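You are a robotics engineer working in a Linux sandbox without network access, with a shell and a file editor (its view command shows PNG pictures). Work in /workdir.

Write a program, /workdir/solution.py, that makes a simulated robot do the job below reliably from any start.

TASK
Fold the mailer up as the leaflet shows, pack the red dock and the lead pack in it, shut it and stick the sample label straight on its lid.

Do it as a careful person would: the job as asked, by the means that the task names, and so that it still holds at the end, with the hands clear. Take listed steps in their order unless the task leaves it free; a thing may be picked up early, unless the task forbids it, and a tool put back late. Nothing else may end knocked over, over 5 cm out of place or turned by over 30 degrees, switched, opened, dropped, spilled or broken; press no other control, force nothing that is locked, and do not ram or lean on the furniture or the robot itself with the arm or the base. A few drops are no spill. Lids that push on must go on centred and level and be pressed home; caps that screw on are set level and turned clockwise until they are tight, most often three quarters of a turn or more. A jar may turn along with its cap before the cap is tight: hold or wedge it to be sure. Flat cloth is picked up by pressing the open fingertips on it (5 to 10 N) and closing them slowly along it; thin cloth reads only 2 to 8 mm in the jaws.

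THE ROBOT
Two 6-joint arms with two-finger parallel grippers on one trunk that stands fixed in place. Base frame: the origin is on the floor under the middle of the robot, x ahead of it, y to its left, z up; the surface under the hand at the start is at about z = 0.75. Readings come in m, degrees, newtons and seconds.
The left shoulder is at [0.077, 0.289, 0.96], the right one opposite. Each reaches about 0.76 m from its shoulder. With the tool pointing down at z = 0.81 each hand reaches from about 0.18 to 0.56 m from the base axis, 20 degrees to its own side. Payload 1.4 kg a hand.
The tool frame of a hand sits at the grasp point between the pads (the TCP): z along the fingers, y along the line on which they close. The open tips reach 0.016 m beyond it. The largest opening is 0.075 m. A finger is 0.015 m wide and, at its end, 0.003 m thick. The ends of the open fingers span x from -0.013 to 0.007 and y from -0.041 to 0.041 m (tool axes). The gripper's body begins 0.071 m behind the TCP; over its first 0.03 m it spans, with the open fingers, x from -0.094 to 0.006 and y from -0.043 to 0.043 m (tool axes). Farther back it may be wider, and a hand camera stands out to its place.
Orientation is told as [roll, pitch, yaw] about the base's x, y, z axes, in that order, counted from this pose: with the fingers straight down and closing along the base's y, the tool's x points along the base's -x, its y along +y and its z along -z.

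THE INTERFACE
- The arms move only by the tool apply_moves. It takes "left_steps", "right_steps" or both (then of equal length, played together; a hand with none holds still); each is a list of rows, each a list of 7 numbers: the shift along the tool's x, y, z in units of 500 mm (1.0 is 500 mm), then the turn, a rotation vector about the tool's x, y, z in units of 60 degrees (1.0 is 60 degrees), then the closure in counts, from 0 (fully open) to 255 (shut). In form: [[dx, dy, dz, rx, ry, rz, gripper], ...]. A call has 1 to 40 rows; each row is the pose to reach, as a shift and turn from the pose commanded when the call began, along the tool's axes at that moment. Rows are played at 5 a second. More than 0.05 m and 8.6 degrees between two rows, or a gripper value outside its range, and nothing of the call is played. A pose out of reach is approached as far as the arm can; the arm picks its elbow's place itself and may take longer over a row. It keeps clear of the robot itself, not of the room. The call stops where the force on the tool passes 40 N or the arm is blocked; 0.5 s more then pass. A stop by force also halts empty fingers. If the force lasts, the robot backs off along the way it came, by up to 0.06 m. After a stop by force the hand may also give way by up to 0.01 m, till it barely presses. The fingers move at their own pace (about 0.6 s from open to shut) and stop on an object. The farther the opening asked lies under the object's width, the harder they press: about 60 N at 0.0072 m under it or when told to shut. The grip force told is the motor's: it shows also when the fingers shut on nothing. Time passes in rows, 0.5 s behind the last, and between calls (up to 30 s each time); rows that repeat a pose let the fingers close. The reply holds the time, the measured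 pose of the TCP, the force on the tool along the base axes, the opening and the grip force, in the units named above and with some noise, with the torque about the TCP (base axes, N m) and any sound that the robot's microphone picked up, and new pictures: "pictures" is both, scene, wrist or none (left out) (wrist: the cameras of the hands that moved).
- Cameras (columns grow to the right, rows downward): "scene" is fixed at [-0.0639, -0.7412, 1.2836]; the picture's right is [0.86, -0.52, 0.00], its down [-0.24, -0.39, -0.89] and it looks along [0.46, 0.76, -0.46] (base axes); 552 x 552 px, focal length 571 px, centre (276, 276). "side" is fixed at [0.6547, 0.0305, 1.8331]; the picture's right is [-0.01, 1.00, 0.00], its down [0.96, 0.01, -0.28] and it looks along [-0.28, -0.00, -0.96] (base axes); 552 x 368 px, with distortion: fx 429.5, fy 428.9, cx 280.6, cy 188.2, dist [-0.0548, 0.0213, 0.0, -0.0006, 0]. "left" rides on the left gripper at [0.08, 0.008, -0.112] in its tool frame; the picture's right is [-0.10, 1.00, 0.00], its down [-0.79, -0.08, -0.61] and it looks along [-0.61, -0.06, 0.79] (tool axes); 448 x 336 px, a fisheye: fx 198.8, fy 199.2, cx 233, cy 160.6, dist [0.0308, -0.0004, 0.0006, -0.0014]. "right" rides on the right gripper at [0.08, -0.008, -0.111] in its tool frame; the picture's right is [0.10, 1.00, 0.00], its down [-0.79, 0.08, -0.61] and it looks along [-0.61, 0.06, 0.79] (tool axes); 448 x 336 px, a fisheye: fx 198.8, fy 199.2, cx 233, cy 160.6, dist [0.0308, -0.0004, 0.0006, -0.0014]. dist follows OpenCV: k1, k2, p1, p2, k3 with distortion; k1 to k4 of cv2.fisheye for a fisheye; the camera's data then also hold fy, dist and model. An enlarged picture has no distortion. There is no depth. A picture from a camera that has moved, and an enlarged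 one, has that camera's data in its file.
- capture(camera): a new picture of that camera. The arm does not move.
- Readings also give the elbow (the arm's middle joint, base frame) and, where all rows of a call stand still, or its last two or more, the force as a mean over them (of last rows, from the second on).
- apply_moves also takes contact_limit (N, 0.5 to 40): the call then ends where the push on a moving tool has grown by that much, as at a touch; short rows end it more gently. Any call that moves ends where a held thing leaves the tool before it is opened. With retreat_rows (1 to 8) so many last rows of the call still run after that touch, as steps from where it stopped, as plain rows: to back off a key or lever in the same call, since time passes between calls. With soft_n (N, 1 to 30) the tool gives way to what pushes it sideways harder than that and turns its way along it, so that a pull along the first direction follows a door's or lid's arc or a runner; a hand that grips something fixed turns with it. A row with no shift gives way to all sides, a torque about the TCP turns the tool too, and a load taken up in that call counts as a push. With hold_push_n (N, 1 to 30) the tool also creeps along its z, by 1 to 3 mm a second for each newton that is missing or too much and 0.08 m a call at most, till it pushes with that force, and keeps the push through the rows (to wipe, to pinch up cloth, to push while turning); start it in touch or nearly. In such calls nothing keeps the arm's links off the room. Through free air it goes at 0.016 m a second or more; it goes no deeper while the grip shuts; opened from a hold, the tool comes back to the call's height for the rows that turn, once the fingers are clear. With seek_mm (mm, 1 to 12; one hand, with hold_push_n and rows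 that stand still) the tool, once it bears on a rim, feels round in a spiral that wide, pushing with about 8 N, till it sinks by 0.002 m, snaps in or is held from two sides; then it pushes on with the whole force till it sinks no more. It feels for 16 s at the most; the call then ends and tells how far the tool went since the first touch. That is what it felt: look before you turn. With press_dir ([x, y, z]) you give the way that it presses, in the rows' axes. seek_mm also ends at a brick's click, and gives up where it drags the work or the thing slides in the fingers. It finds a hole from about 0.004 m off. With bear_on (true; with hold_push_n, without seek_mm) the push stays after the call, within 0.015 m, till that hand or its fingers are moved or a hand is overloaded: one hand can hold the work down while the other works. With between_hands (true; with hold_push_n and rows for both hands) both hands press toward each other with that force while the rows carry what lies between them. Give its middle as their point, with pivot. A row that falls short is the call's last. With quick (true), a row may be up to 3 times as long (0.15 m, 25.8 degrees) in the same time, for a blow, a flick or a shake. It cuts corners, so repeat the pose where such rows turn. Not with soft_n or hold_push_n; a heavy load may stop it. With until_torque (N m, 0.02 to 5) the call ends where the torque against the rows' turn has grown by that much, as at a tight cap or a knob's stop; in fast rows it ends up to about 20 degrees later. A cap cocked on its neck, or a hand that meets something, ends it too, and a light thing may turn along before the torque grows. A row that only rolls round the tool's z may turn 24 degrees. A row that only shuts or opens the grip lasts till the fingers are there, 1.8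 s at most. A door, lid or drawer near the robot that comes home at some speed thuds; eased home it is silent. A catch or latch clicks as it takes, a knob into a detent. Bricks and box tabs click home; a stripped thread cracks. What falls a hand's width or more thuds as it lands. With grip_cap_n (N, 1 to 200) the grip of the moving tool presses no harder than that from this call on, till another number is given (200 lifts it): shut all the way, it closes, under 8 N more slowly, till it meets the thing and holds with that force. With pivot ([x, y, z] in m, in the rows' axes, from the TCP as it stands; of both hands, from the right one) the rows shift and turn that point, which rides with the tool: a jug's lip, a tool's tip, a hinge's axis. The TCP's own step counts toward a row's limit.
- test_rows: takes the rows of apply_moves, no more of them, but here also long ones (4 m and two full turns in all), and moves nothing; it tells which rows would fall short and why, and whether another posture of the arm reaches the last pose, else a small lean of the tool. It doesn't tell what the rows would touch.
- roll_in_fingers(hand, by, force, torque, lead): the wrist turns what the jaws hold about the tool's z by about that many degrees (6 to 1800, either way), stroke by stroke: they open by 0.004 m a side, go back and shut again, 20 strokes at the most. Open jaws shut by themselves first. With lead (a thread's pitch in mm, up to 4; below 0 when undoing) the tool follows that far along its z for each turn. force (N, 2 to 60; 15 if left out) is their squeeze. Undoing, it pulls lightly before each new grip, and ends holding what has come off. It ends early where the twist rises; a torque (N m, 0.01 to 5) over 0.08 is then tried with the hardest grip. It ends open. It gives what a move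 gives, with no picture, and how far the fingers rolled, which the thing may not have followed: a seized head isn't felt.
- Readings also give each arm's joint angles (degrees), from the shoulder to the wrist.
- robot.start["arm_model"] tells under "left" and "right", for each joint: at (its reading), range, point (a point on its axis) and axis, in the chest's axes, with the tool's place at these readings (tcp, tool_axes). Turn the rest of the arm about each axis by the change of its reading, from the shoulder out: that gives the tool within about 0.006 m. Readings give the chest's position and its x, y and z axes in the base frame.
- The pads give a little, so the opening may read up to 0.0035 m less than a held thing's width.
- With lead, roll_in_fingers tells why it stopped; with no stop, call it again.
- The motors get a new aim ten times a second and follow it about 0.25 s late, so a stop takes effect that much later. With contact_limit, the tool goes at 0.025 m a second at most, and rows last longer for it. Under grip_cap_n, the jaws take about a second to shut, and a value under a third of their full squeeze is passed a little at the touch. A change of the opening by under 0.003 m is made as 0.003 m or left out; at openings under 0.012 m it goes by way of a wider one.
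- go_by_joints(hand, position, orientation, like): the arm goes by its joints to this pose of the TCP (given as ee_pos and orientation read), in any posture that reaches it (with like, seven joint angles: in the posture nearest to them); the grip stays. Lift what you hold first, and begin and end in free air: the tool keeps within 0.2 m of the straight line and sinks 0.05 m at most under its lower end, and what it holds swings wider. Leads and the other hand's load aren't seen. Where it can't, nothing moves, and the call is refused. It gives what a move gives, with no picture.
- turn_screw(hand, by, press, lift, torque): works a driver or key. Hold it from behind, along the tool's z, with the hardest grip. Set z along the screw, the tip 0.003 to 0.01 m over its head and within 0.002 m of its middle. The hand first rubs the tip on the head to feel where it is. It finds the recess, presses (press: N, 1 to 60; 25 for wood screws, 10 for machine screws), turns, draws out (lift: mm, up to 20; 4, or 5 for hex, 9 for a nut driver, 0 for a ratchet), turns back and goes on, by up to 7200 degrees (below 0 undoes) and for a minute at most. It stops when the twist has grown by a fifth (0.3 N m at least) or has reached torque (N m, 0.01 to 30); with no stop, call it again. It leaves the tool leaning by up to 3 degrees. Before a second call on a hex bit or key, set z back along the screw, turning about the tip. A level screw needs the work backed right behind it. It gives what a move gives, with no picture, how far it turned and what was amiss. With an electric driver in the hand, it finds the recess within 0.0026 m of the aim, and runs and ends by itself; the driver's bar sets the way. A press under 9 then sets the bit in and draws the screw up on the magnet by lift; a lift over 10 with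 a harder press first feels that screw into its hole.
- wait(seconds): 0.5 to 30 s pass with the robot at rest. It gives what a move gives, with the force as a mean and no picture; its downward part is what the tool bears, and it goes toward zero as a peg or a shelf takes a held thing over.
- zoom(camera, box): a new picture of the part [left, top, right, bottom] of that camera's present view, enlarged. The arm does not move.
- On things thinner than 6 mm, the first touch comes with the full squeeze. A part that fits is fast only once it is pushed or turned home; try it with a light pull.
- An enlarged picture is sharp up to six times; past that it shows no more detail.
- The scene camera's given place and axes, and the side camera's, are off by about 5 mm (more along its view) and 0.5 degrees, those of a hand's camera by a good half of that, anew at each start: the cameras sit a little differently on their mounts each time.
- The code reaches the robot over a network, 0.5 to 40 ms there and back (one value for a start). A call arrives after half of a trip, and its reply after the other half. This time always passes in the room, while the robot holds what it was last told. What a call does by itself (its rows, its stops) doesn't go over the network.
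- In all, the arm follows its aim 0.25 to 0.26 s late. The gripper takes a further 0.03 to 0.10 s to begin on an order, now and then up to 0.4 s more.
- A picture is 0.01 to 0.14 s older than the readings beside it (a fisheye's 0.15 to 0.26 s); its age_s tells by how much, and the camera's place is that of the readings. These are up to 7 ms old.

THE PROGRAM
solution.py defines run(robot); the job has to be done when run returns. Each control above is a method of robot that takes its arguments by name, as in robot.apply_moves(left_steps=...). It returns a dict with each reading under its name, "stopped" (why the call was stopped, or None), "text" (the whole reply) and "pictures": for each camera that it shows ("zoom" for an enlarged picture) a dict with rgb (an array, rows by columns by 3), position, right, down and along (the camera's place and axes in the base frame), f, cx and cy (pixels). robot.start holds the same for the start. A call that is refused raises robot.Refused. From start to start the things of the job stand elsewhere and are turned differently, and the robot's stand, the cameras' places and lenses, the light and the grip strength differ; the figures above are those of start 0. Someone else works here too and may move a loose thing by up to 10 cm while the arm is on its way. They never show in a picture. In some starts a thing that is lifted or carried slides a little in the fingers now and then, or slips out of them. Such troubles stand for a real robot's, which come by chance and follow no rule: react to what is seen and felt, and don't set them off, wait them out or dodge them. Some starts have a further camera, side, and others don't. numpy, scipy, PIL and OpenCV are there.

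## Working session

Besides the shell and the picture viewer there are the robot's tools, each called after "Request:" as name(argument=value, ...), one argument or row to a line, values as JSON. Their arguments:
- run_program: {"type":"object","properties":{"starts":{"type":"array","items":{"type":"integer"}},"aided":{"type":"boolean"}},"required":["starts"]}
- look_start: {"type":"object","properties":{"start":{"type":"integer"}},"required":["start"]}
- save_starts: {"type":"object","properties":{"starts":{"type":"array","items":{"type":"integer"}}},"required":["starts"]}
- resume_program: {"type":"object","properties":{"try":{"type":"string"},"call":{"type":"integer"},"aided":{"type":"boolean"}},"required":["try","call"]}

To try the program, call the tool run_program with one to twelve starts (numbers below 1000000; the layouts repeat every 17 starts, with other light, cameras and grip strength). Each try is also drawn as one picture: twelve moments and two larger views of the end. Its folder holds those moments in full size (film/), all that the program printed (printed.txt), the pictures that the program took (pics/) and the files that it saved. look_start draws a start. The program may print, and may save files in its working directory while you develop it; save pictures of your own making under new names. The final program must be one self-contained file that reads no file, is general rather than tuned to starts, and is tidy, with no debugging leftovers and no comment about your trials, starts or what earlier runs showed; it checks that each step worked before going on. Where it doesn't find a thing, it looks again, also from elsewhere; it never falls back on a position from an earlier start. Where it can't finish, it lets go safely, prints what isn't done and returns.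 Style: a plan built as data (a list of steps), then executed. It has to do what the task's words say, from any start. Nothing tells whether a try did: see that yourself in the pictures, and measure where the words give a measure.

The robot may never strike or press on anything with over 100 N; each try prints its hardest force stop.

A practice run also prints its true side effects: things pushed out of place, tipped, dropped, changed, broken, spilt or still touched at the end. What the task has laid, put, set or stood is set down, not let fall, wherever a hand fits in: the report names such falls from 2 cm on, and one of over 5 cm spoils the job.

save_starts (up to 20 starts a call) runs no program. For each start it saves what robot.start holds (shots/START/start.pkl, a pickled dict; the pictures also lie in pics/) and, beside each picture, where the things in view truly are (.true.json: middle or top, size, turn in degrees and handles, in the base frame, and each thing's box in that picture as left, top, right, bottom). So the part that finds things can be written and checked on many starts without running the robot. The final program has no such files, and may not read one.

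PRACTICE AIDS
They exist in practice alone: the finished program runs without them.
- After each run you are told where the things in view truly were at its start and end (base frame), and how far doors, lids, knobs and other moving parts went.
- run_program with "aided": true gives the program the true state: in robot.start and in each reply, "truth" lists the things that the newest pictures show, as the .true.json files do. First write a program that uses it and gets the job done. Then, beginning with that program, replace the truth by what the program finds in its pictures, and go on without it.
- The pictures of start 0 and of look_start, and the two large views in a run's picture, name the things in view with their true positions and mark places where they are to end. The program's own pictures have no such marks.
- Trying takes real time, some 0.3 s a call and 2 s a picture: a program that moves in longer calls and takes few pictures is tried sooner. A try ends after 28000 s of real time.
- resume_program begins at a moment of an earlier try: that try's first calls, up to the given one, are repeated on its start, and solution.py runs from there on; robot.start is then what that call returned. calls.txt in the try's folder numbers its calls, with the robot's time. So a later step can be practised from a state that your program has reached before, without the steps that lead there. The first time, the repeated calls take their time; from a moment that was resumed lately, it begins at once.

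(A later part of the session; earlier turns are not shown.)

```bash
cd /workdir && cat src/i_fold.py
```

```text
# ---------------------------------------------------------------- folding
HOLD_N, SCOOP_GAP = 22.0, 0.05
ANY_WAY = np.diag([25.0, 25.0, 55.0])


def panel_pose(room, panel, folds=None):
    return panel_poses(np.eye(4), {**room.folds, **(folds or {})})[panel]


def sprung(folds, kept=0.5):
    """The folds once the hand has let go."""
    return {name: np.sign(a) * np.clip(abs(a) - 22, 0, kept * abs(a)) for name, a in folds.items()}


def at_ease(arm, frame, point, lean=0.45):
    """Axes, in that frame, of a hand that points down and away from its shoulder."""
    outward = unit((apply(frame, point) - CHAIN[arm.hand][0][0]) * [1, 1, 0]) @ frame[:3, :3]
    return pointing(lean * outward - EZ, -outward)


def holding(rig, centre=(0, 0), play=(12, 20), force=HOLD_N):
    """The other hand's shut fingertips press the flat card on the bench during a stroke; centre's y counts toward that hand."""
    def hold(stroke):
        arm, states = rig.other(stroke.arm), [k['folds'] for k in stroke.keys]
        point = mm(centre[0], arm.s * centre[1], 1.6)
        tips = dict(point=point, axes=at_ease(arm, rig.room.M, point))
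        parts = ([key(back=0.07, **tips), key(back=0.008, step=0.014, **tips)],
                 [key(push=-1.5 * EZ, step=0.002, **tips), key(push=-force * EZ, **tips)],
                 [key(push=-force * EZ, folds=folds, **tips) for folds in states[stroke.works:stroke.leaves][::-2][:3]],
                 [key(push=-1.5 * EZ, folds=states[-1], **tips), key(back=0.07, step=0.015, folds=states[-1], **tips)])
        return Stroke(arm, rig.room.M, parts, (ANY_WAY, ()), ('bench',), [mm(play[0], 0, 0), mm(0, play[1], 0)])
    return hold


def perform(rig, strokes, holds, dwell=0, finish=None):
    """One hand holds the mailer down while the other plays the best of the strokes."""
    stroke, hold = plan_pair(rig.room, strokes, holds)
    arm, tight = stroke.arm, max(stroke.tight, hold.tight)
    if make_room(rig, strokes, tight):
        return
    if tight > 0.9:
        why(stroke, rig.room, Sweep(hold.bodies())), why(hold, rig.room, Sweep(stroke.bodies()))  # DEV
        raise NoRoom('there is no room for both hands')
    rig.room.worked, rig.room.carried = stroke.keys[-1]['folds'], 0
    rig.clear_way(arm, hold.bodies())
    hold.come(rig)
    hold.meet(rig)
    stroke.begin(rig)
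    if stroke.work(rig):
        if dwell:
            rig.wait(dwell)
        if finish:
            finish(stroke, hold)
        stroke.leave(rig)
    else:
        draw_back(rig, arm)
    rig.flush()
    rig.room.folds.update(rig.room.worked)
    hold.leave(rig)


def draw_back(rig, arm):
    rig.move(arm, arm.goal, max(arm.opening, 0.02))
    rig.rise(arm)
    arm.at_work = False


def play_alone(rig, stroke, dwell=0):
    log('   plan', stroke.arm.hand, round(stroke.tight, 2), stroke.x.round(1))  # DEV
    rig.clear_way(rig.other(stroke.arm), stroke.bodies())
    stroke.begin(rig)
    rig.room.worked = {name: a for name, a in stroke.keys[-1]['folds'].items() if name != 'floor'}
    stroke.work(rig)
    if dwell:
        rig.wait(dwell)
    stroke.leave(rig)
    rig.room.folds.update(rig.room.worked)


def perform_alone(rig, strokes, dwell=0):
    stroke = best_of(strokes, rig.room)
    if not make_room(rig, strokes, stroke.tight):
        play_alone(rig, stroke, dwell)
        rig.room.carried = 0


def scooping(arm, room, panel, edge, inward, moments, slide=()):
    """One pad meets a panel's edge and carries it up, with the other finger over the card.

    A moment gives the folds, how far the edge has climbed the pad, and the push along the card and across it."""
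    along, foot, strokes = np.cross(EZ, inward), edge * [1, 1, 0], []
    start = apply(panel_pose(room, panel), foot)
    gained = np.clip(start[2], 0, 0.01)
    start, down = start - gained * EZ, (-2.0 if start[2] < 0.012 else 0.0) * EZ
    for s in (1, -1):
        axes = pointing(np.tan(np.radians(4)) * inward - EZ, s * along)
        pad, before, work = dict(axes=axes, opening=SCOOP_GAP, finger=-np.sign(axes[:, 1] @ inward), half=PAD), start - 0.008 * inward, []
        for folds, climb, push, lift in moments:
            T = panel_pose(room, panel, folds)
            point, share = apply(T, foot) - max(climb / 1000, gained) * EZ, np.clip(2 * T[:3, 2] @ inward - 0.8, 0, 1)
            work.append(key(point, push=T[:3, :3] @ (push * inward + lift * EZ), folds=folds, share=share, ways=T[:3, 2], **pad))
        after = dict(pad, point=apply(panel_pose(room, panel, sprung(folds)), foot) - 0.012 * inward, share=share, folds=sprung(folds))
        parts = ([key(before, back=0.045, **pad), key(before + 0.008 * EZ, step=0.012, **pad)],
                 [key(before, push=down, step=0.002, feel=[EZ] * bool(down.any()), **pad),
                  key(start, push=moments[0][2] * inward + down, step=0.003, feel=[EX, EY], **pad)],
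                 work, [key(back=-0.004, **after), key(back=0.03, step=0.014, **after)])
        strokes.append(Stroke(arm, room.M, parts, ([15 * inward], [20 * inward, 12 * along, 8 * EZ]), ('bench', panel), slide, 0.04))
        strokes[-1].price[0] = 0.03 + 0.3 * (gained < 0.003)
    return strokes


def arc(creases, rest, peak, lift):
    """The moments of a scoop about creases that bend together. A flat panel is only kinked: friction alone carries its edge."""
    if rest < 2.8:
        return [(dict.fromkeys(creases, a), 0, 3.0 + 0.085 * lift * a, lift * a / 20) for a in (6, 13, 20, 27)]
    angles = [a for a in (14, 25, 40, 56, 72, 90) if rest + 4 < a < peak - 6] + [peak]
    return [(dict.fromkeys(creases, a), np.interp(a, [45, 90], [0, 10]), np.interp(a, [25, 60], [1.2 + lift, 0]),
             lift * min(1, (a - rest) / 26)) for a in angles]


def kinked_wings(rig):
    """The arms on whose side the wing has a kink, else both."""
    return [arm for arm in rig.arms.values() if rig.room.folds['wing ' + arm.hand] > 2.8] or list(rig.arms.values())


def scoop_wing(rig, arms, peak=70):
    room = rig.room
    strokes = [stroke for arm in arms for wing in ['wing ' + arm.hand] for stroke in
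               scooping(arm, room, wing, mm(174, arm.s * 128.1, 0), -arm.s * EY, arc([wing], room.folds[wing], peak, 1.7), [mm(3, 0, 0)])]
    perform(rig, strokes, holding(rig, (155, 15)))


def raise_front(rig, peak=90):
    """Where the front edge is out of reach, a wing is lifted first, as a handle to move the blank by."""
    room = rig.room
    moments = arc(['front'], room.folds['front'], peak, 2.8)
    strokes = [stroke for arm in rig.arms.values()
               for stroke in scooping(arm, room, 'front', mm(-LID_X, arm.s * 36, 0), EX, moments, [mm(0, 8, 0)])]
    try:
        perform(rig, strokes, holding(rig, (12, 0)))
    except NoRoom:
        scoop_wing(rig, kinked_wings(rig))


def lift_wing(rig):
    """Lifts the wing on the side that has more room for raising the back wall."""
    room, choices = rig.room, []
    if room.wing_arm and not room.carried:
        return scoop_wing(rig, [rig.arms[room.wing_arm]])
    for arm in kinked_wings(rig):
        later = copy.copy(room)
        later.folds = {**room.folds, 'wing ' + arm.hand: 36}
        strokes = back_strokes(arm, later)
        M, lowest, staying = best_place(later, strokes, best_of(strokes, later).tight)
        better = lowest + 2 + 3 * room.carried < staying and room.carried < 2
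        choices.append((lowest + 2 if better else staying, better, M, arm))
    _, better, M, arm = min(choices, key=lambda choice: choice[0])
    if better:
        carry(rig, M)
    else:
        room.wing_arm = arm.hand
        scoop_wing(rig, [arm])


def kink_side(rig, side):
    room, s, creases = rig.room, SIDE[side], ['top ' + side, 'inner ' + side]
    moments = [(dict(zip(creases, folds)), 0, push, lift) for folds, push, lift in [((6, 6), 4.2, 0.6), ((13, 13), 5.6, 1.1), ((15, 24), 6.2, 1.4), ((14, 40), 5.5, 1.2)]]
    strokes = [stroke for x in (-24, 24) for stroke in
               scooping(rig.arms[side], room, creases[1], mm(x, s * 211.6, 0), -s * EY, moments, [mm(3, 0, 0)])]
    perform(rig, strokes, holding(rig, (0, 15), (5, 20)))


def pinching(arm, room, panel, point, inward, moments, turn, ending=None, first=None, opening=0.024):
    """The pads take a panel by its faces, from its edge, and lead it through the moments (folds, push, way).

    They meet it as if it had the first folds, and lead it on through the folds of the ending before they let go."""
    if ending is None:
        rest = sprung(moments[-1][0], 0.58)
        ending = [{name: (a + rest[name]) / 2 for name, a in moments[-1][0].items()}, rest]
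    strokes, after, fingers = [], {panel: room.folds[panel], **ending[-1]}, rot(EZ, turn) @ inward
    for s in (1, -1):
        def at(state, **more):
            return key(point, pointing(fingers, s * np.cross(EZ, fingers)), half=NO_PUSH, toward=inward, moved=panel_pose(room, panel, state), **more)
        parts = ([at(first, opening=opening, back=back) for back in (0.06, 0.0)],
                 [at(first, folds=first, feel=feel) for feel in ((), (), (), np.eye(3))],
                 [at(folds, folds=folds, push=push * way, ways=way) for folds, push, way in moments],
                 [at(folds, folds=folds) for folds in ending] + [at(after, folds=after, opening=0.024, back=back, step=0.01) for back in (0.0, 0.0, 0.06)])
        strokes.append(Stroke(arm, room.M, parts, ([12 * EZ], ()), (panel,), (), 0.06))
    return strokes


def back_strokes(arm, room, peak=151, lid=-97):
    angles = [a for a in (8, 25, 50, 75, 98, 120, 138) if room.folds['back'] + 4 < a < peak - 6] + [peak]
    moments = [({'back': a, 'lid': min(room.folds['lid'], np.interp(a, [20, peak], [0, lid]))}, np.interp(a, [0, 45], [0, 4.5]), rot(-EY, a) @ EZ)
               for a in angles]
    return pinching(arm, room, 'wing ' + arm.hand, mm(170, arm.s * 102, 0.8), -arm.s * EY, moments, 25 * arm.s)


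def raise_back(rig):
    """A lifted wing is the handle that leads the lid, and with it the back wall."""
    arm = max(rig.arms.values(), key=lambda arm: rig.room.folds['wing ' + arm.hand])
    perform(rig, back_strokes(arm, rig.room), holding(rig, (-28, 20), (4, 20)), dwell=16)


def on_face(room, panel, spot, folds):
    """The part of a key that puts the fingers against a panel's outer face."""
    T = panel_pose(room, panel, folds)
    return dict(point=apply(T, spot), toward=T[:3, 2], against=PANEL_SLABS[list(PANELS).index(panel)] @ inv(T))


def pressing(arm, room, panel, spot, peak, force, axes, slide=(), reach=0.07, freedom=1.0, lead=15):
    """The shut fingers, turned like axes(angle), push a standing panel at spot(angle) round its crease, to the peak angle and back."""
    rest = room.folds[panel]
    after = {panel: max(rest, 0.58 * peak)}

    def at(angle, **more):
        return key(axes=axes(angle), share=np.clip((angle - rest) / (peak - rest), 0, 1), **on_face(room, panel, spot(angle), {panel: angle}), **more)
    work = []
    for angle in np.linspace(rest, peak, int((peak - rest) / 22) + 2)[1:]:
        way = panel_pose(room, panel, {panel: angle})[:3, 2]
        work.append(at(angle, folds={panel: angle}, push=force * np.interp(angle - rest, [0, 20, 100], [0, 0.5, 1]) * way, ways=way))
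    clear = after[panel] - 22
    parts = ([at(rest - lead, back=0.07), at(rest - lead, back=0.035, step=0.014), at(rest - lead, step=0.01)], [], work,
             [at(a, folds={panel: max(a, after[panel])}, step=0.01) for a in np.linspace(peak, clear, 4)[1:]]
             + [at(clear, folds=after, back=0.06, step=0.014)])
    return Stroke(arm, room.M, parts, (freedom * ANY_WAY, 0.5 * ANY_WAY), (panel,), slide, reach)


def overfold_front(rig, peak=147):
    room = rig.room
    strokes = [pressing(arm, room, 'front', lambda _: mm(-101, arm.s * 38, 0), peak, 3.6, lambda _: at_ease(arm, room.M, mm(-60, 0, 0), 0.6), [mm(0, 8, 0)])
               for arm in rig.arms.values()]
    perform(rig, strokes, holding(rig, (32, 0), (4, 28), 14), dwell=15)


def fold_ear(rig, end, side, peak=152):
    """The ear is pushed low down and with the very tips, which leaves its wall standing."""
    room, s, arm, ear = rig.room, SIDE[side], rig.arms[side], end + ' ear ' + side
    strokes = []

    def spot(angle):
        return mm(65 if end == 'back' else -65, s * np.interp(angle, [-20, 20], [118, 112]), 0)
    for swing in (-1, 0, 1):
        def axes(angle):
            fingers, toward = unit([0.2, -s * np.interp(angle, [20, 110], [0.9 if end == 'back' else 0.4, 0.3]), -1]), panel_pose(room, ear, {ear: angle})[:3, 2]
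            fingers += max(0, np.interp(angle, [0, 60], [0.1, 0.42]) - fingers @ toward) * toward
            return pointing(fingers, rot(EZ, swing * np.interp(angle, [30, 140], [20, 70])) @ -EX)
        strokes.append(pressing(arm, room, ear, spot, peak, 1.4, axes, reach=0.025, freedom=0.5, lead=11))
    perform(rig, strokes, holding(rig, (0, 30), (5, 15), 14), dwell=8)


def righting(arm, room, end):
    """Pressing an ear down on the floor stands its wall upright."""
    ear, spot, strokes = end + ' ear ' + arm.hand, mm(112 if end == 'back' else -112, arm.s * 95, 0.8), []
    for camera in (EY, -EY):
        def at(angle, **more):
            axes = pointing(at_ease(arm, room.M, spot * [0.3, 0.8, 0], 0.25)[:, 2], camera)
            return key(apply(panel_pose(room, ear, {end: angle}), spot), axes, half=NO_PUSH, folds={end: angle}, **more)
        parts = ([at(room.folds[end], back=0.045), at(room.folds[end], back=0.01)], [], [at(92, push=-3 * EZ, step=0.003)],
                 [at(85), at(85, back=0.045)])
        strokes.append(Stroke(arm, room.M, parts, ([12 * EX, 8 * EY, 20 * EZ], ()), (ear,)))
    return strokes


def right_wall(rig, end):
    perform_alone(rig, [stroke for arm in rig.arms.values() for stroke in righting(arm, rig.room, end)])


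def from_above(room, panel, spot, camera, lean, folds=None):
    """The part of a key that puts a standing panel between the pads, leaning in its plane."""
    T = panel_pose(room, panel, folds)
    along = unit(np.cross(EZ, T[:3, 2]))
    along *= np.sign(along @ camera)
    return dict(point=apply(T, spot), axes=pointing(along * (along @ lean) - unit(EZ - T[2, 2] * T[:3, 2]), along), half=NO_PUSH, folds=folds)


def handles(rig):
    """The raised panels that a hand can move the mailer by."""
    return [(arm, panel, spot) for arm in rig.arms.values()
            for panel, spot, least in (('front', mm(-96, arm.s * 28, 0.8), 35), ('wing ' + arm.hand, mm(170, arm.s * 104, 0.8), 26))
            if rig.room.folds[panel] > least and (panel == 'front' or rig.room.folds['back'] < 10)]


def carry(rig, M):
    """Slides the mailer to another place, or as far toward it as a hand reaches."""
    room = rig.room
    room.carried += 1
    for share in (1, 0.6, 0.3):
        moves, strokes = blend(np.eye(4), inv(room.M) @ M, [share / 2, share]), []
        for arm, panel, spot in handles(rig):
            crease = PANELS[panel][2]
            for camera in (crease, -crease):
                pads = from_above(room, panel, spot, camera, at_ease(arm, room.M, spot, 0.3)[:, 2])
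                there = dict(pads, moved=moves[-1], folds={'floor': moves[-1]})
                parts = ([key(opening=0.024, back=back, **pads) for back in (0.06, 0.0)], [key(**pads)] * 4,
                         [key(**dict(pads, moved=D, folds={'floor': D})) for D in moves],
                         [key(opening=0.024, back=back, step=0.01, **there) for back in (0.0, 0.0, 0.06)])
                strokes.append(Stroke(arm, room.M, parts, ([15 * panel_pose(room, panel)[:3, 2]], ()), (panel,), reach=0.04))
        if (stroke := best_of(strokes, room)).tight < 0.85:
            break
    play_alone(rig, stroke)
    room.M = room.M @ moves[-1]


def place(X):
    """Places for the mailer round the one where both hands work at ease."""
    return flat_pose(0.375 + 0.04 * X[..., 0], 0.05 * X[..., 1], 8 * X[..., 2])


def best_place(room, strokes, tight):
    """Where the mailer lies free and one of the strokes has room: that place, its cost, and the cost of staying so tight."""
    rim = placed_edges(all_poses(np.eye(4), room.folds), slice(None, None, 3))[0]
    here = np.array([(room.M[0, 3] - 0.375) / 0.04, room.M[1, 3] / 0.05, yaw_of(room.M) / 8])
    fixtures = np.array([BODY['trunk'], *(slab for name, slab in room.things.items() if name not in room.packed)])

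    def from_things(X):
        return slab_distances(fixtures, apply(place(X), rim[None])).min((0, 2))
    least = min(from_things(here[None])[0], 0.01)

    def lying(X):
        on_way = np.minimum(*(from_things(here + t * (X - here)) for t in (0.3, 0.65))) + 0.018 - least
        apart = np.min([from_things(X), on_way, room.free_bench(apply(place(X), rim[None, rim[:, 2] < 0.03])).min(1)], 0)
        return (np.maximum(0.018 - apart, 0) / 0.005) ** 2 + (X ** 2).sum(1)
    first, found = search(lying, 3, here / 2, count=20, rounds=4, spread=1.5)[1], []
    for stroke in strokes:
        def cost(X):
            return lying(X[:, :3]) + 20 * stroke.tightness(X[:, 3:], room, moves=place(X) @ inv(room.M)).max(0) ** 2 + 10 * X[:, 3:] ** 2 @ stroke.price
        found.append(search(cost, 3 + stroke.size, np.r_[first, np.zeros(stroke.size)], count=24, rounds=6))
    lowest, x = min(found, key=lambda result: result[0])
    log('   place', round(lowest, 1), round(lying(here[None])[0], 1), round(tight, 2), place(x)[:2, 3], round(8 * x[2]))  # DEV
    return place(x), lowest, lying(here[None])[0] + 20 * tight ** 2


def make_room(rig, strokes, tight):
    """Moves the mailer to where the strokes are less tight. False if it lies well enough, or as well as it can."""
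    if tight < 0.6 or rig.room.carried >= 2 or not handles(rig):
        return False
    M, lowest, staying = best_place(rig.room, strokes, tight)
    if better := lowest < staying - 1.5 and max(np.divide(gap(M, rig.room.M), (0.012, 4))) > 1:
        carry(rig, M)
    return better


def side_folds(side, outer, rolled):
    top = max(12, rolled - 125)
    return {'outer ' + side: outer, 'top ' + side: top, 'inner ' + side: rolled - top}


# Rolling a side in: the outer wall, both upper creases, the fingertip's place on the inner wall,
# the hand's lean outward and toward the robot, the jaws' slack, and the push inward and upward.
ROLL = [(4, 60, 42, 32, 23, None, 0.9, 1.6), (24, 60, 42, 28, 23, None, 0.6, 1.2), (48, 60, 42, 20, 23, None, 0.3, 0.9),
        (68, 60, 42, 14, 23, 12, 0.1, 0.3), (83, 66, 41, 12, 23, 13, 0.1, -0.8), (85, 86, 40, 12, 23, 11, 0.1, -1.6),
        (87, 104, 39, 12, 25, 5, 0.5, -2.0), (90, 122, 39, 11, 28, 0, 1.5, -2.2), (90, 142, 41, 8, 31, 0, 1.8, -2.4),
        (90, 160, 45, 4, 35, 0, 1.8, -2.4), (90, 174, 50, 0, 38, 1, 1.2, -1.5)]
PALM = mm(5, 0, -76)


def rolling(arm, room, side):
    """One finger gets under the kinked side flap, lifts it and rolls it over, while the other one keeps the outer wall up.

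    Then it lays the inner wall against the ears, where the slot is, and the palm presses the tab home."""
    s, inner = SIDE[side], 'inner ' + side
    outer, rolled, inward = room.folds['outer ' + side], room.folds['top ' + side] + room.folds[inner], -s * EY

    def axes(outward, backward):
        return rot(-s * EX, outward) @ rot(-EY, backward) @ DOWN
    finger, work, rows = -s, [], [row for row in ROLL if row[0] > outer]
    if half_rolled := outer + rolled > 100:
        rows = [(outer, 0, 15, 28, 23, 22, 0, 0), (max(outer, 70), 0, 25, 20, 23, 10, 0.5, 0), (88, 90, 39, 12, 25, 3, 0.5, -1), *ROLL[7:]]
    for a, b, r, outward, backward, slack, push, lift in rows:
        folds, R, x = side_folds(side, a, np.clip(rolled + 8, b, 174)), axes(outward, backward), np.interp(backward, [23, 38], [0, 18])
        face = on_face(room, inner, mm(x, s * (INNER_Y + r), 0), folds)
        span = finger * R[:, 1] @ (face['point'] - apply(panel_pose(room, 'outer ' + side, folds), mm(x, s * TOP_Y, 0)))
        work.append(key(axes=R, opening=SHUT if slack is None else max(span, 0) + slack / 1000, finger=finger, half=PAD,
                        folds=folds, push=push * inward + lift * EZ, ways=[inward, EZ][int(a > 86):], share=1 - a / 90, **face))
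    wall = dict(axes=R, finger=finger, half=NO_PUSH, folds=dict.fromkeys(folds, 90.0))
    for z, out, down in [(15, 2.5, 0), (10, 3.5, 4), (9, 3.5, 14), (9, 3.5, 24)]:
        push = np.r_[-out * inward - down * EZ, np.cross(R @ PALM, -down * EZ)]
        work.append(key(mm(x, s * 76, z), opening=0.012, push=push, step=0.002, **wall))
    edge = apply(panel_pose(room, inner), mm(0, s * 213, 0))
    low = dict(axes=axes(30, 23), point=edge - min(edge[2], 0.019) * EZ, share=1)
    before, down = dict(low, point=low['point'] - 0.012 * inward), (-1.5 if edge[2] < 0.018 else 0.0) * EZ
    parts = [[key(back=0.06, **before), key(back=0.012, step=0.012, **before)],
             [key(push=down, step=0.005, **before), key(push=down + inward, **dict(low, point=low['point'] + 0.018 * inward))], work,
             [key(mm(x, s * y, z), opening=opening, step=0.012, **wall) for y, z, opening in [(72, 14, 0.013), (66, 22, 0.026), (66, 90, 0.026)]]]
    if half_rolled:
        parts[:2] = [dict(work[0], back=back, folds={}) for back in (0.06, 0.025)], []
    return Stroke(arm, room.M, parts, ((), [15 * EY, 3 * EX, 10 * EZ]), ('bench', 'front ear ' + side, 'back ear ' + side, *folds), (), 0.11)


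def roll_side(rig, side):
    """Where the tab does not click, the other hand stands the back or the front wall up while the palm presses again."""
    room, clicks = rig.room, rig.clicks

    def press_home(stroke, hold):
        room.folds.update(room.worked)
        for end in sorted(('back', 'front'), key=room.folds.get):
            if rig.clicks == clicks and not room.clicked:
                hold.leave(rig)
                prop = best_of(righting(hold.arm, room, end), room, Sweep(stroke.arm.bodies()))
                prop.begin(rig)
                stroke.play(rig, stroke.leaves - 3, stroke.leaves - 2)
                prop.work(rig)
                stroke.play(rig, stroke.leaves - 4, stroke.leaves)
                rig.wait(0.5)
                log('    again', end, ang(rig, *room.worked), ang(rig, *WATCH))  # DEV
                prop.leave(rig)
        if rig.clicks > clicks:
            room.clicked.add(side)
            room.folds.update({'front ear ' + side: 90.0, 'back ear ' + side: 90.0, 'front': 89.0, 'back': 89.0})
        else:
            room.worked = dict(zip(room.worked, (50, 30, 72)))
    perform(rig, [rolling(rig.arms[side], room, side)], holding(rig, (-5, 38), (12, 10), 16), 1, press_home)
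```

```bash
cd /workdir && cat exp/dev.py exp/k1.py exp/k2.py dr.sh mk.sh sum.sh dry.py film.py; ls exp
```

```text
import pickle, os
np.set_printoptions(precision=3, suppress=True, linewidth=170)
def save(name,img): cv2.imwrite(name+'.png',np.ascontiguousarray(img[...,::-1]))
def fzoom(rig,cn,p,rad,name=None):
    V=rig.fixed[cn]
    u,v=V.project(p);k=V.f[0]*rad/np.linalg.norm(p-V.T[:3,3]);a=V.size[0]/V.size[1]
    r=rig.call('zoom',camera=cn,box=[int(max(0,u-k*a)),int(max(0,v-k)),int(min(V.size[0],u+k*a)),int(min(V.size[1],v+k))])
    if name: save(name,r['pictures']['zoom']['rgb'])
    return r
SHORT={'front wall':'front','back wall':'back','lid':'lid','tuck flap':'tuck'}
for _s in SIDE:
    SHORT.update({_s+' front ear':'front ear '+_s,_s+' back ear':'back ear '+_s,_s+' lid wing':'wing '+_s,_s+' outer wall':'outer '+_s,_s+' wall top':'top '+_s,_s+' inner wall':'inner '+_s})
def tfolds(r):
    return {SHORT.get(t['name'][7:],t['name']):t['now'] for t in r.get('truth',[]) if 'now' in t and t['name'].startswith('mailer')}
def tM(r):
    for t in r.get('truth',[]):
        if t['name']=='mailer': return t['centre'],t['yaw']+90,t['tilt']
def abbr(k): return ''.join(w[0] for w in k.split()).upper() if ' ' in k else k
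def tstr(r): return ' '.join('%s=%.0f'%(abbr(k),v) for k,v in sorted(tfolds(r).items()) if abs(v)>0.7)+' M=%s'%(tM(r),)
SEEN={};LASTM=[None];FRESH=[{}]
class Counted:
    def __init__(s,robot,n=0): s.robot=robot;s.n=n;s.last='';s.start=robot.start;s.Refused=robot.Refused
    def __getattr__(s,k):
        f=getattr(s.robot,k)
        def g(**kw):
            s.n+=1;s.last=k;r=f(**kw);SEEN.update(tfolds(r));FRESH[0]={**({} if k=='apply_moves' else FRESH[0]),**tfolds(r)};LASTM[0]=true_M(r) if true_M(r) is not None else LASTM[0]
            return r
        return g
def state_of(rig,extra={}):
    rest={k:v for k,v in rig.__dict__.items() if k not in('robot','reply','arms','left','right','room','fixed')}
    fixed={k:{n:x for n,x in v.__dict__.items() if n not in('rgb','smooth')} for k,v in getattr(rig,'fixed',{}).items()}
    return pickle.dumps((rig.robot.n,{h:a.__dict__ for h,a in rig.arms.items()},fixed,extra,rig.room.__dict__,rest))
AUTO={};_call=Rig.call
def _logged(rig,name,**kw):
    r=_call(rig,name,**kw)
    if 'left_ee_pos' in r: AUTO[rig.robot.n]=state_of(rig)
    return r
Rig.call=_logged
def checkpoint(rig,name,**extra):
    rig.flush()
    if rig.robot.last not in('apply_moves','wait'): rig.wait(0.5)
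    open('ck_%s.pkl'%name,'wb').write(state_of(rig,extra))
    log('CK',name,'call',rig.robot.n)
def load_state(path):
    if '@' in path: d,n=path.split('@');return pickle.loads(pickle.load(open('/workdir/runs/%s/auto.pkl'%d,'rb'))[int(n)])
    return pickle.load(open('/workdir/runs/'+path,'rb'))
def restore(robot,path):
    n,arms,fixed,extra,room,rest=load_state(path)
    rig=Rig(Counted(robot,n));rig.room.__dict__.update(room);rig.__dict__.update(rest)
    for h in arms: rig.arms[h].__dict__.update(arms[h])
    rig.fixed={}
    for k,d in fixed.items(): v=View.__new__(View);v.__dict__=d;rig.fixed[k]=v
    return rig,extra
def true_M(r):
    T={t['name']:t for t in r.get('truth',[])}
    if 'mailer' not in T: return None
    c=T['mailer']['centre'];yaws=[T['mailer']['yaw']+90]
    for n,o in(('front wall',90),('back wall',-90),('left outer wall',0),('right outer wall',180)):
        if 'mailer '+n in T: a=T['mailer '+n]['axis'];yaws.append(yaws[0]+wrap(np.degrees(np.arctan2(a[1],a[0]))-o-yaws[0]))
    return flat_pose(c[0],c[1],np.mean(yaws))
def true_look(rig,expect={}):
    """aided stand-in for the cameras"""
    rig.flush();r=rig.reply if SEEN else rig.call('capture',camera='scene')
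    if not r.get('truth'): rig.room.folds.update(expect);return
    f=SEEN;M=LASTM[0]
    rig.room.folds.update({**{k:0 for k in PANELS if k!="floor"},**rig.room.folds,**f})
    if M is not None:
        if not hasattr(rig,'tfix'): rig.tfix=inv(M)@rig.room.M;rig.tworld=rig.room.M@inv(M)
        rig.room.M=rig.tworld@M
    log('== @%d t%.0f'%(rig.robot.n,rig.reply['t']),' '.join('%s=%.0f'%(abbr(k),v) for k,v in sorted(rig.room.folds.items()) if abs(v)>1.5),'M',(rig.room.M[:2,3]*1e3).round(),round(float(yaw_of(rig.room.M)),1))
def hand_pose(p,fingers,camera):
    z=unit(fingers);x=unit(np.asarray(camera,float)-z*(z@np.asarray(camera,float)))
    return pose(np.array([x,np.cross(z,x),z]).T,mm(*p))
def at(T,p): return pose(T[:3,:3],mm(*p))
def rel(M,a): return ((inv(M)@a.pose)[:3,3]*1e3).round(1)
WATCH=[]
def layout(i):
    import json,glob
    return {t['name']:t for f in glob.glob('/workdir/shots/%d/pics/*.true.json'%i) for t in json.load(open(f))['things']}
def true_things(rig):
    if "feeder" in rig.room.things: return
    """dev: obstacles of a start from the saved truth"""
    L=[layout(i) for i in range(17)]
    T=min(L,key=lambda T:norm(rig.room.M[:2,3]-T['mailer']['centre'][:2])+0.002*abs(yaw_of(rig.room.M)-T['mailer']['yaw']-90) if 'mailer' in T else 9)
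    for n,m in(('red dock','dock'),('lead pack','pack'),('sample tray','tray'),('sample label','label')):
        if n in T: t=T[n];rig.room.things[m]=block(getattr(rig,'tworld',np.eye(4))@flat_pose(*t['centre'][:2],t['yaw']),*t['size'][:2],0,t['foot_top_z'][1]-TABLE_Z)
    t=T['sample label'];y=wrap(t['yaw']+90-yaw_of(rig.room.M),180)+yaw_of(rig.room.M)
    rig.room.things['feeder']=block(getattr(rig,'tworld',np.eye(4))@flat_pose(*t['centre'][:2],y)@shift(mm(40,0,0)),0.115,0.105,0,0.075)
def home(rig):
    for a in rig.arms.values():
        if gap(a.goal,home_pose(a))[0]>0.01: rig.travel(a,home_pose(a))
def ang(rig,*names): f=SEEN;return '/'.join('%.0f'%f.get(n,-99) for n in names)
def why(st,room,others=None):
    """dev: tightness per key and kind"""
    arm=st.arm;log('why',arm.hand,st.x.round(1))
    for n,(k,T,push) in enumerate(zip(st.keys,st.poses(st.x[None]),st.pushes)):
        q=ik(arm.hand,T);b=arm_balls(arm.hand,q,k['opening']);led=q-arm.offset+give(arm.hand,q,push)
        tc=st.touching if st.meets<=n<len(st.keys)-1 else ();c=room.crowding(b,k['folds'],tc,st.reach)[0];w=''
        if c>0.4:
            bb=np.repeat(b,len(RADII),0);bb[~np.eye(len(RADII),dtype=bool)]=[0.4,0,2];cc=room.crowding(bb,k['folds'],tc,st.reach);j=cc.argmax();w='ball%d@%s'%(j,(apply(inv(room.M),b[0,j])*1e3).round())
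        s=max(strain(q-arm.offset)[0],strain(led)[0]);o=others.crowding(b)[0] if others else 0
        if max(c,s,o)>0.4: log('  key',n,'room %.1f %s strain %.1f %s other %.1f'%(c,w,s,np.degrees(q[0]).round() if s>0.4 else '',o))
def log(*a):
    with open('log.txt','a') as f: print(*a,file=f)
def _one_thread():
    import ctypes
    cv2.setNumThreads(1)
        for f in('scipy_openblas_set_num_threads64_','scipy_openblas_set_num_threads','openblas_set_num_threads64_','openblas_set_num_threads'):
            if hasattr(ctypes.CDLL(l),f): getattr(ctypes.CDLL(l),f)(1)
_one_thread()
def run(robot):
    import traceback
    try: main(robot)
    except Exception: log(''.join(l for l in traceback.format_exc().splitlines(True) if not l.strip().startswith(('~','^')))[-500:])
    pickle.dump(AUTO,open('auto.pkl','wb'))
STEP=['']
def dump(rig,name,clues,**more):
    pickle.dump(dict(views=[dict(c.view.__dict__,smooth=None) for c in clues],balls=np.concatenate([arm_balls(a.hand,ik(a.hand,a.pose),a.width) for a in rig.arms.values()]),room=rig.room.__dict__,seen=dict(SEEN),fresh=set(FRESH[0]),trueM=LASTM[0],step=STEP[0],**more),open('%s_%03d.pkl'%(name,rig.robot.n),'wb'))
def report(rig,sure=0,n=0):
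    rig.wait(0.5);F=rig.room.folds
    log('== @%d t%.0f q%.2f/%d'%(rig.robot.n,rig.reply['t'],sure,n),' '.join('%s=%.0f'%(abbr(k),v)+('(%.0f%s)'%(SEEN[k],'' if k in FRESH[0] else '?') if abs(SEEN.get(k,v)-v)>2.5 else '') for k,v in sorted(F.items()) if abs(v)>1.5 or abs(SEEN.get(k,0))>2.5),'M',*(rig.room.M[:2,3]*1e3).round().astype(int),round(float(yaw_of(rig.room.M))))
FILM=[]
def snap(rig,name=None):
    for cam in FILM:
        if cam in rig.fixed: fzoom(rig,cam,apply(rig.room.M,mm(40,0,70)),0.16,'f%03d_%s'%(rig.robot.n,cam))
        elif cam in SIDE: save('f%03d_%s'%(rig.robot.n,cam),rig.call('capture',camera=cam)['pictures'][cam]['rgb'])
def main(robot):
    if RESUME: rig,X=restore(robot,RESUME)
    else: rig=Rig(Counted(robot));calibrate(rig);survey(rig)
    if rig.room.bench is None: rig.room.bench=np.ones((9,9))
    WATCH[:]=['front','back']
    execute(rig,PLAN)
def main(robot):
    rig,X=restore(robot,RESUME)
    WATCH[:]=['lid','tuck','wing left','wing right']
    FILM[:]=['scene']
    if not rig.room.packed:
        for name in LOADS:
            log('##',name)
            take(rig,name);put_in(rig,name)
        look_inside(rig)
        look(rig)
    FILM[:]=['scene']
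    execute(rig,[s._replace(tries=1) for s in PLAN[-2:]])
#!/bin/bash
# dr.sh exp ck : build and dry-run
./mk.sh $1 $2; rm -f /tmp/dry/log.txt; python3 dry.py $2; grep -v '^     \|offset' /tmp/dry/log.txt | tail -${3:-12} | cut -c1-150
#!/bin/bash
# ./mk.sh exp/x.py [RUN@call] : library + dev helpers + experiment
cd /workdir; cat src/[a-x]_*.py exp/dev.py $1 > solution.py; echo "RESUME='$2'" >> solution.py; python3 -m py_compile solution.py
#!/bin/bash
# sum.sh RUNPREFIX [n] : short form of the logs
for d in /workdir/runs/$1*; do echo "--- ${d##*/}"; grep -v '^    \|^   plan\|^   near\|^   place\|^  File\|^  key\|^why\|stops so far\|^fixed' $d/log.txt | python3 -c "
import sys,re
s='';old={}
for l in sys.stdin:
    l=l.rstrip()
    if l.startswith('##'): s=l[3:].replace('the ','');continue
    if l.startswith('=='):
        out=[]
        for w in l.split()[1:]:
            m=re.match(r'(\w+)=(-?\d+)(\(.*\))?',w)
            if m:
                v=int(m[2])
                if abs(v-old.get(m[1],0))<3 and (not m[3] or '?' in m[3]): continue
                old[m[1]]=v
            out.append(w)
        print(s,*out)
    elif l: print(l)
" | tail -${2:-40} | cut -c1-170; done
"""dry.py RUN/ck.pkl : runs solution.py on an ideal fake robot (reach check only)"""
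import sys,pickle,io,contextlib,traceback,os
import numpy as np
G={'__name__':'sol'};exec(compile(open('/workdir/solution.py').read(),'solution.py','exec'),G)
globals().update({k:G[k] for k in('fk','ik','pose','rv','Rotation','DOWN','FRICTION','BACKLASH')})
n,arms,fixed,extra,*_=G['load_state'](sys.argv[1])
S=pickle.load(open('/workdir/shots/9/start.pkl','rb'))
class Fake:
    class Refused(Exception): pass
    def __init__(s):
        s.q={h:a['q'].copy() for h,a in arms.items()};s.t=0;s.w={h:a['width'] for h,a in arms.items()};s.start=s.reply()
    def reply(s):
        r={'text':'heard: click' if RIG and any(len(a.push)>3 and a.push[2]<-20 and a.push[3:].any() for a in RIG[0].arms.values()) else '','stopped':None,'t':s.t,'truth':[],'pictures':dict(S['pictures'],zoom=S['pictures']['scene'])}
        for h,q in s.q.items():
            T=fk(h,q)@G['inv'](G['TIP']);r[h+'_ee_pos']=T[:3,3];r[h+'_orientation']=Rotation.from_matrix(T[:3,:3]@DOWN).as_euler('xyz',degrees=True)
            r[h+'_joint angles']=np.insert(np.degrees(q),2,0);r[h+'_gripper_width']=s.w[h];r[h+'_contact_force']=r[h+'_mean force']=r[h+'_torque']=[0,0,0];r[h+'_gripper_force']=0
        return r
    def apply_moves(s,**k):
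        for h in s.q:
            if h+'_steps' in k:
                rows=np.array(k[h+'_steps']);assert len(rows)<=40
                Ds=[np.eye(4)]+[pose(rv(np.radians(60*r[3:6])),0.5*r[:3]) for r in rows]
                for A,B in zip(Ds,Ds[1:]):
                    d,a=G['gap'](A,B)
                    if d>0.05 or a>8.6: print('ROW TOO LONG',h,d,a)
                s.w[h]=0.075*(1-rows[-1,6]/255);n=len(rows)
                s.q[h]=RIG[0].arms[h].aim.copy()
        s.t+=0.5+0.2*n
        return s.reply()
    def __getattr__(s,k): return lambda **kw:s.reply()
RIG=[];_i=G['Rig'].__init__
def init(self,*a): _i(self,*a);RIG[:]=[self]
G['Rig'].__init__=init;G['hand_error']=lambda *a:np.eye(4)
def _look(rig): G['watch'](rig);rig.room.worked={};G['report'](rig)
G['look']=_look
G['close_up']=lambda rig,*a:rig
G['find_thing']=lambda rig,name:rig.room.places.get(name)
G['check_load']=lambda *a:0
os.makedirs('/tmp/dry',exist_ok=True);os.chdir('/tmp/dry')
f=Fake();out=io.StringIO()
try:
    with contextlib.redirect_stdout(out): G['run'](f)
    print('dry ok, t=%.0f'%f.t, out.getvalue()[-int(sys.argv[2]):] if len(sys.argv)>2 else '')
except Exception: print(out.getvalue()[-300:]);print(''.join(traceback.format_exc().splitlines(True)[3:])[-700:])
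for l in out.getvalue().splitlines():
    if 'TOO LONG' in l or 'CLASH' in l: print(l)
"""film.py [run] first last [cols] [h] [pattern]"""
import sys,glob,os,cv2,numpy as np
a=sys.argv[1:]
run=sorted(glob.glob('/workdir/runs/'+a.pop(0)+'*'))[-1]
lo,hi=int(a[0]),int(a[1]);cols=int(a[2]) if len(a)>2 else 5;h=int(a[3]) if len(a)>3 else 300;pat=a[4] if len(a)>4 else ''
ims=[]
for f in sorted(glob.glob(run+'/f[0-9]*'+pat+'*.png')):
    n=int(os.path.basename(f)[1:].split('_')[0])
    if lo<=n<=hi:
        i=cv2.imread(f);i=cv2.resize(i,(i.shape[1]*h//i.shape[0],h),interpolation=cv2.INTER_AREA);cv2.putText(i,str(n),(4,16),0,0.55,(0,255,255),2);ims.append(i)
rows=[np.hstack(ims[k:k+cols]) for k in range(0,len(ims),cols)];w=max(r.shape[1] for r in rows)
cv2.imwrite('/workdir/v/a.png',np.vstack([np.pad(r,((0,0),(0,w-r.shape[1]),(0,0))) for r in rows]));print(len(ims))
c0.py
calib0.py
calib1.py
calib2.py
calib3.py
dev.py
e1.py
e10.py
e11.py
e2.py
e3.py
e4.py
e5.py
e6.py
e7.py
e8.py
e9.py
f1.py
f2.py
f3.py
f4.py
f5.py
f6.py
f7.py
f8.py
f9.py
feas.py
id1.py
id2.py
id3.py
k0.py
k1.py
k2.py
k3.py
kin0.py
lib.py
maps.py
p0.py
p1.py
p2.py
p3.py
p4.py
p5.py
q1.py
q2.py
q3.py
q4.py
rect.py
t_balls.py
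t_blank.py
t_find.py
t_track.py
```

```bash
cd /workdir && ls runs/065_start19 | head -80 | tr '\n' ' '; cat runs/065_start19/log.txt | tail -50 | cut -c1-170; cat runs/066_start19/log.txt | cut -c1-170 | head -40; python3 film.py 066 560 600 5 300
```

```text
auto.pkl calls.txt close_523.pkl close_538.pkl close_558.pkl f533_scene.png f548_scene.png f567_scene.png f568_left.png f569_right.png f571_scene.png f572_left.png f573_right.png f575_scene.png f576_left.png f577_right.png f579_scene.png f580_left.png f581_right.png f583_scene.png f584_left.png f585_right.png f587_scene.png f588_left.png f589_right.png f591_scene.png f592_left.png f593_right.png f595_scene.png f596_left.png f597_right.png f599_scene.png f600_left.png f601_right.png f603_scene.png f604_left.png f605_right.png f607_scene.png f608_left.png f609_right.png f611_scene.png f612_left.png f613_right.png f615_scene.png f616_left.png f617_right.png f619_scene.png f620_left.png f621_right.png film film.png log.txt look_554.pkl look_562.pkl look_627.pkl near_530.pkl near_545.pkl near_565.pkl pics printed.txt solution.py ## pack
   plan right 0.0 [0. 0.]
   find pack 0.7
   close [0.8 0.5] 0.9
   load 35.2 12.3
   plan right 0.98 [-2.]
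   load 35.2 11.9
   near 0.78 [-1.6  0.1  0. ] [-0.1 -0.4  0.5]
     3 @533 [-0.  1. -3.] []  [] -60/82/97/95 w 35 26
## dock
   plan right 0.0 [0. 0.]
   find dock 0.2
   close [ 2.4 -2.2] -3.3
   load 41.2 22.8
   plan right 1.04 [1.8]
   load 41.2 23.0
   near 0.76 [-1.9  1.1 -0.1] [-1.  -0.   0.1]
     3 @548 [ 1.  1. -2.] []  [] -59/82/94/89 w 41 30
== @555 t856 q0.71/1 back=90 BEL=90 BER=90 front=90 FEL=90 FER=90 IL=90 IR=90 lid=-60 OL=93(90) OR=90 TL=90 TR=90 tuck=82 WL=88 WR=92(89) M 380 3 -1
   find pack 2.8
   inside pack [  2.7 -13.7] -0.2
   find dock -0.1
   inside dock [ 3. 36.] 2.7
== @563 t864 q0.75/1 back=90 BEL=90 BER=90 front=90 FEL=90 FER=90 IL=90 IR=90 lid=-60 OL=92(90) OR=90 TL=90 TR=90 tuck=82 WL=88 WR=92(89) M 380 0 -1
## shut the lid
   plan right 0.0 [ 0.3 -0. ]
   near 0.72 [-4.1  0.9 -0.1] [-0.6  0.1  0.8]
     2 @567 [ 1.  8. 11.] [] -56/125 [-57, 108] -56/125/88/89 w 19 19
     3 @571 [-0.  3. 10.] [] -47/119 [-45, 104] -47/119/88/89 w 22 24
     4 @575 [-0.  2.  9.] [] -31/123 [-25, 110] -31/123/88/89 w 36 36
     5 @579 [-1.  1.  8.] [] -24/122 [-8, 113] -24/122/88/89 w 39 39
     6 @583 [0. 2. 6.] [] -20/131 [8, 114] -20/131/88/89 w 36 36
     7 @587 [ 6.  4. 11.] [] -39/84 [24, 116] -39/84/88/89 w 36 36
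     8 @591 [ 8.  6. 11.] [] -39/84 [38, 119] -39/84/88/89 w 36 37
     9 @595 [ 8.  6. 10.] [] -39/84 [50, 120] -39/84/88/89 w 39 38
     10 @599 [ 8.  5. 10.] [] -39/84 [58, 118] -39/84/88/89 w 42 41
     11 @603 [3. 5. 5.] [] -40/84 [65, 112] -40/84/88/89 w 46 46
     12 @607 [3. 6. 1.] [0.] -41/84 [73, 102] -41/84/88/89 w 62 62
     13 @611 [ 8.  7. 11.] [0.2] -41/84 [82, 96] -41/84/88/89 w 59 60
     14 @615 [5. 7. 6.] [] -42/84 [90, 90] -42/84/88/89 w 56 55
     15 @619 [7. 7. 9.] [] -42/84 [90, 90] -42/84/88/89 w 56 55
== @628 t901 q0.53/2 back=87(90) BEL=90 BER=90 front=95(89) FEL=90 FER=90 IL=90 IR=90 lid=93(-54) OL=97(90?) OR=95(90) TL=90 TR=90 tuck=74(81) WL=74(88) WR=79(47) M 343 -
## stand the lid up
   place 11.8 0.0 0.76 [0.385 0.008] -3
   plan left 0.76 [-0.6]
   near 0.65 [-0.2 -2.2  4.7] [-1.  -0.1  0.8]
     3 @568 [-5. -2. -3.] [] -80 [-60] -80/94/88/89 w 75 75
     4 @570 [-7.  0.  2.] [] -64 [-41] -64/93/88/89 w 75 75
     5 @572 [-4. -0.  5.] [] -54 [-22] -54/90/88/89 w 75 75
     6 @574 [-13.   0.  -5.] [] -38 [-3] -38/97/88/89 w 75 75
     7 @576 [-18.  -1. -12.] [] -23 [17] -23/123/88/89 w 75 75
     8 @578 [ 2. -2.  5.] [] -44 [36] -44/86/88/89 w 75 75
== @584 t888 q0.82/1 back=92 BEL=90 BER=90 front=89 FEL=90 FER=90 IL=90 IR=90 lid=-45 OL=91 OR=90 TL=90 TR=90 tuck=85 WL=87 WR=92(89) M 350 0 -1
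Traceback (most recent call last):
  File "solution.py", line 2283, in run
    try: main(robot)
  File "solution.py", line 2308, in main
    execute(rig,[s._replace(tries=1) for s in PLAN[-2:]])
  File "solution.py", line 2159, in execute
    raise Trouble('could not ' + step.name)
<run_path>.Trouble: could not stand the lid up

6
```

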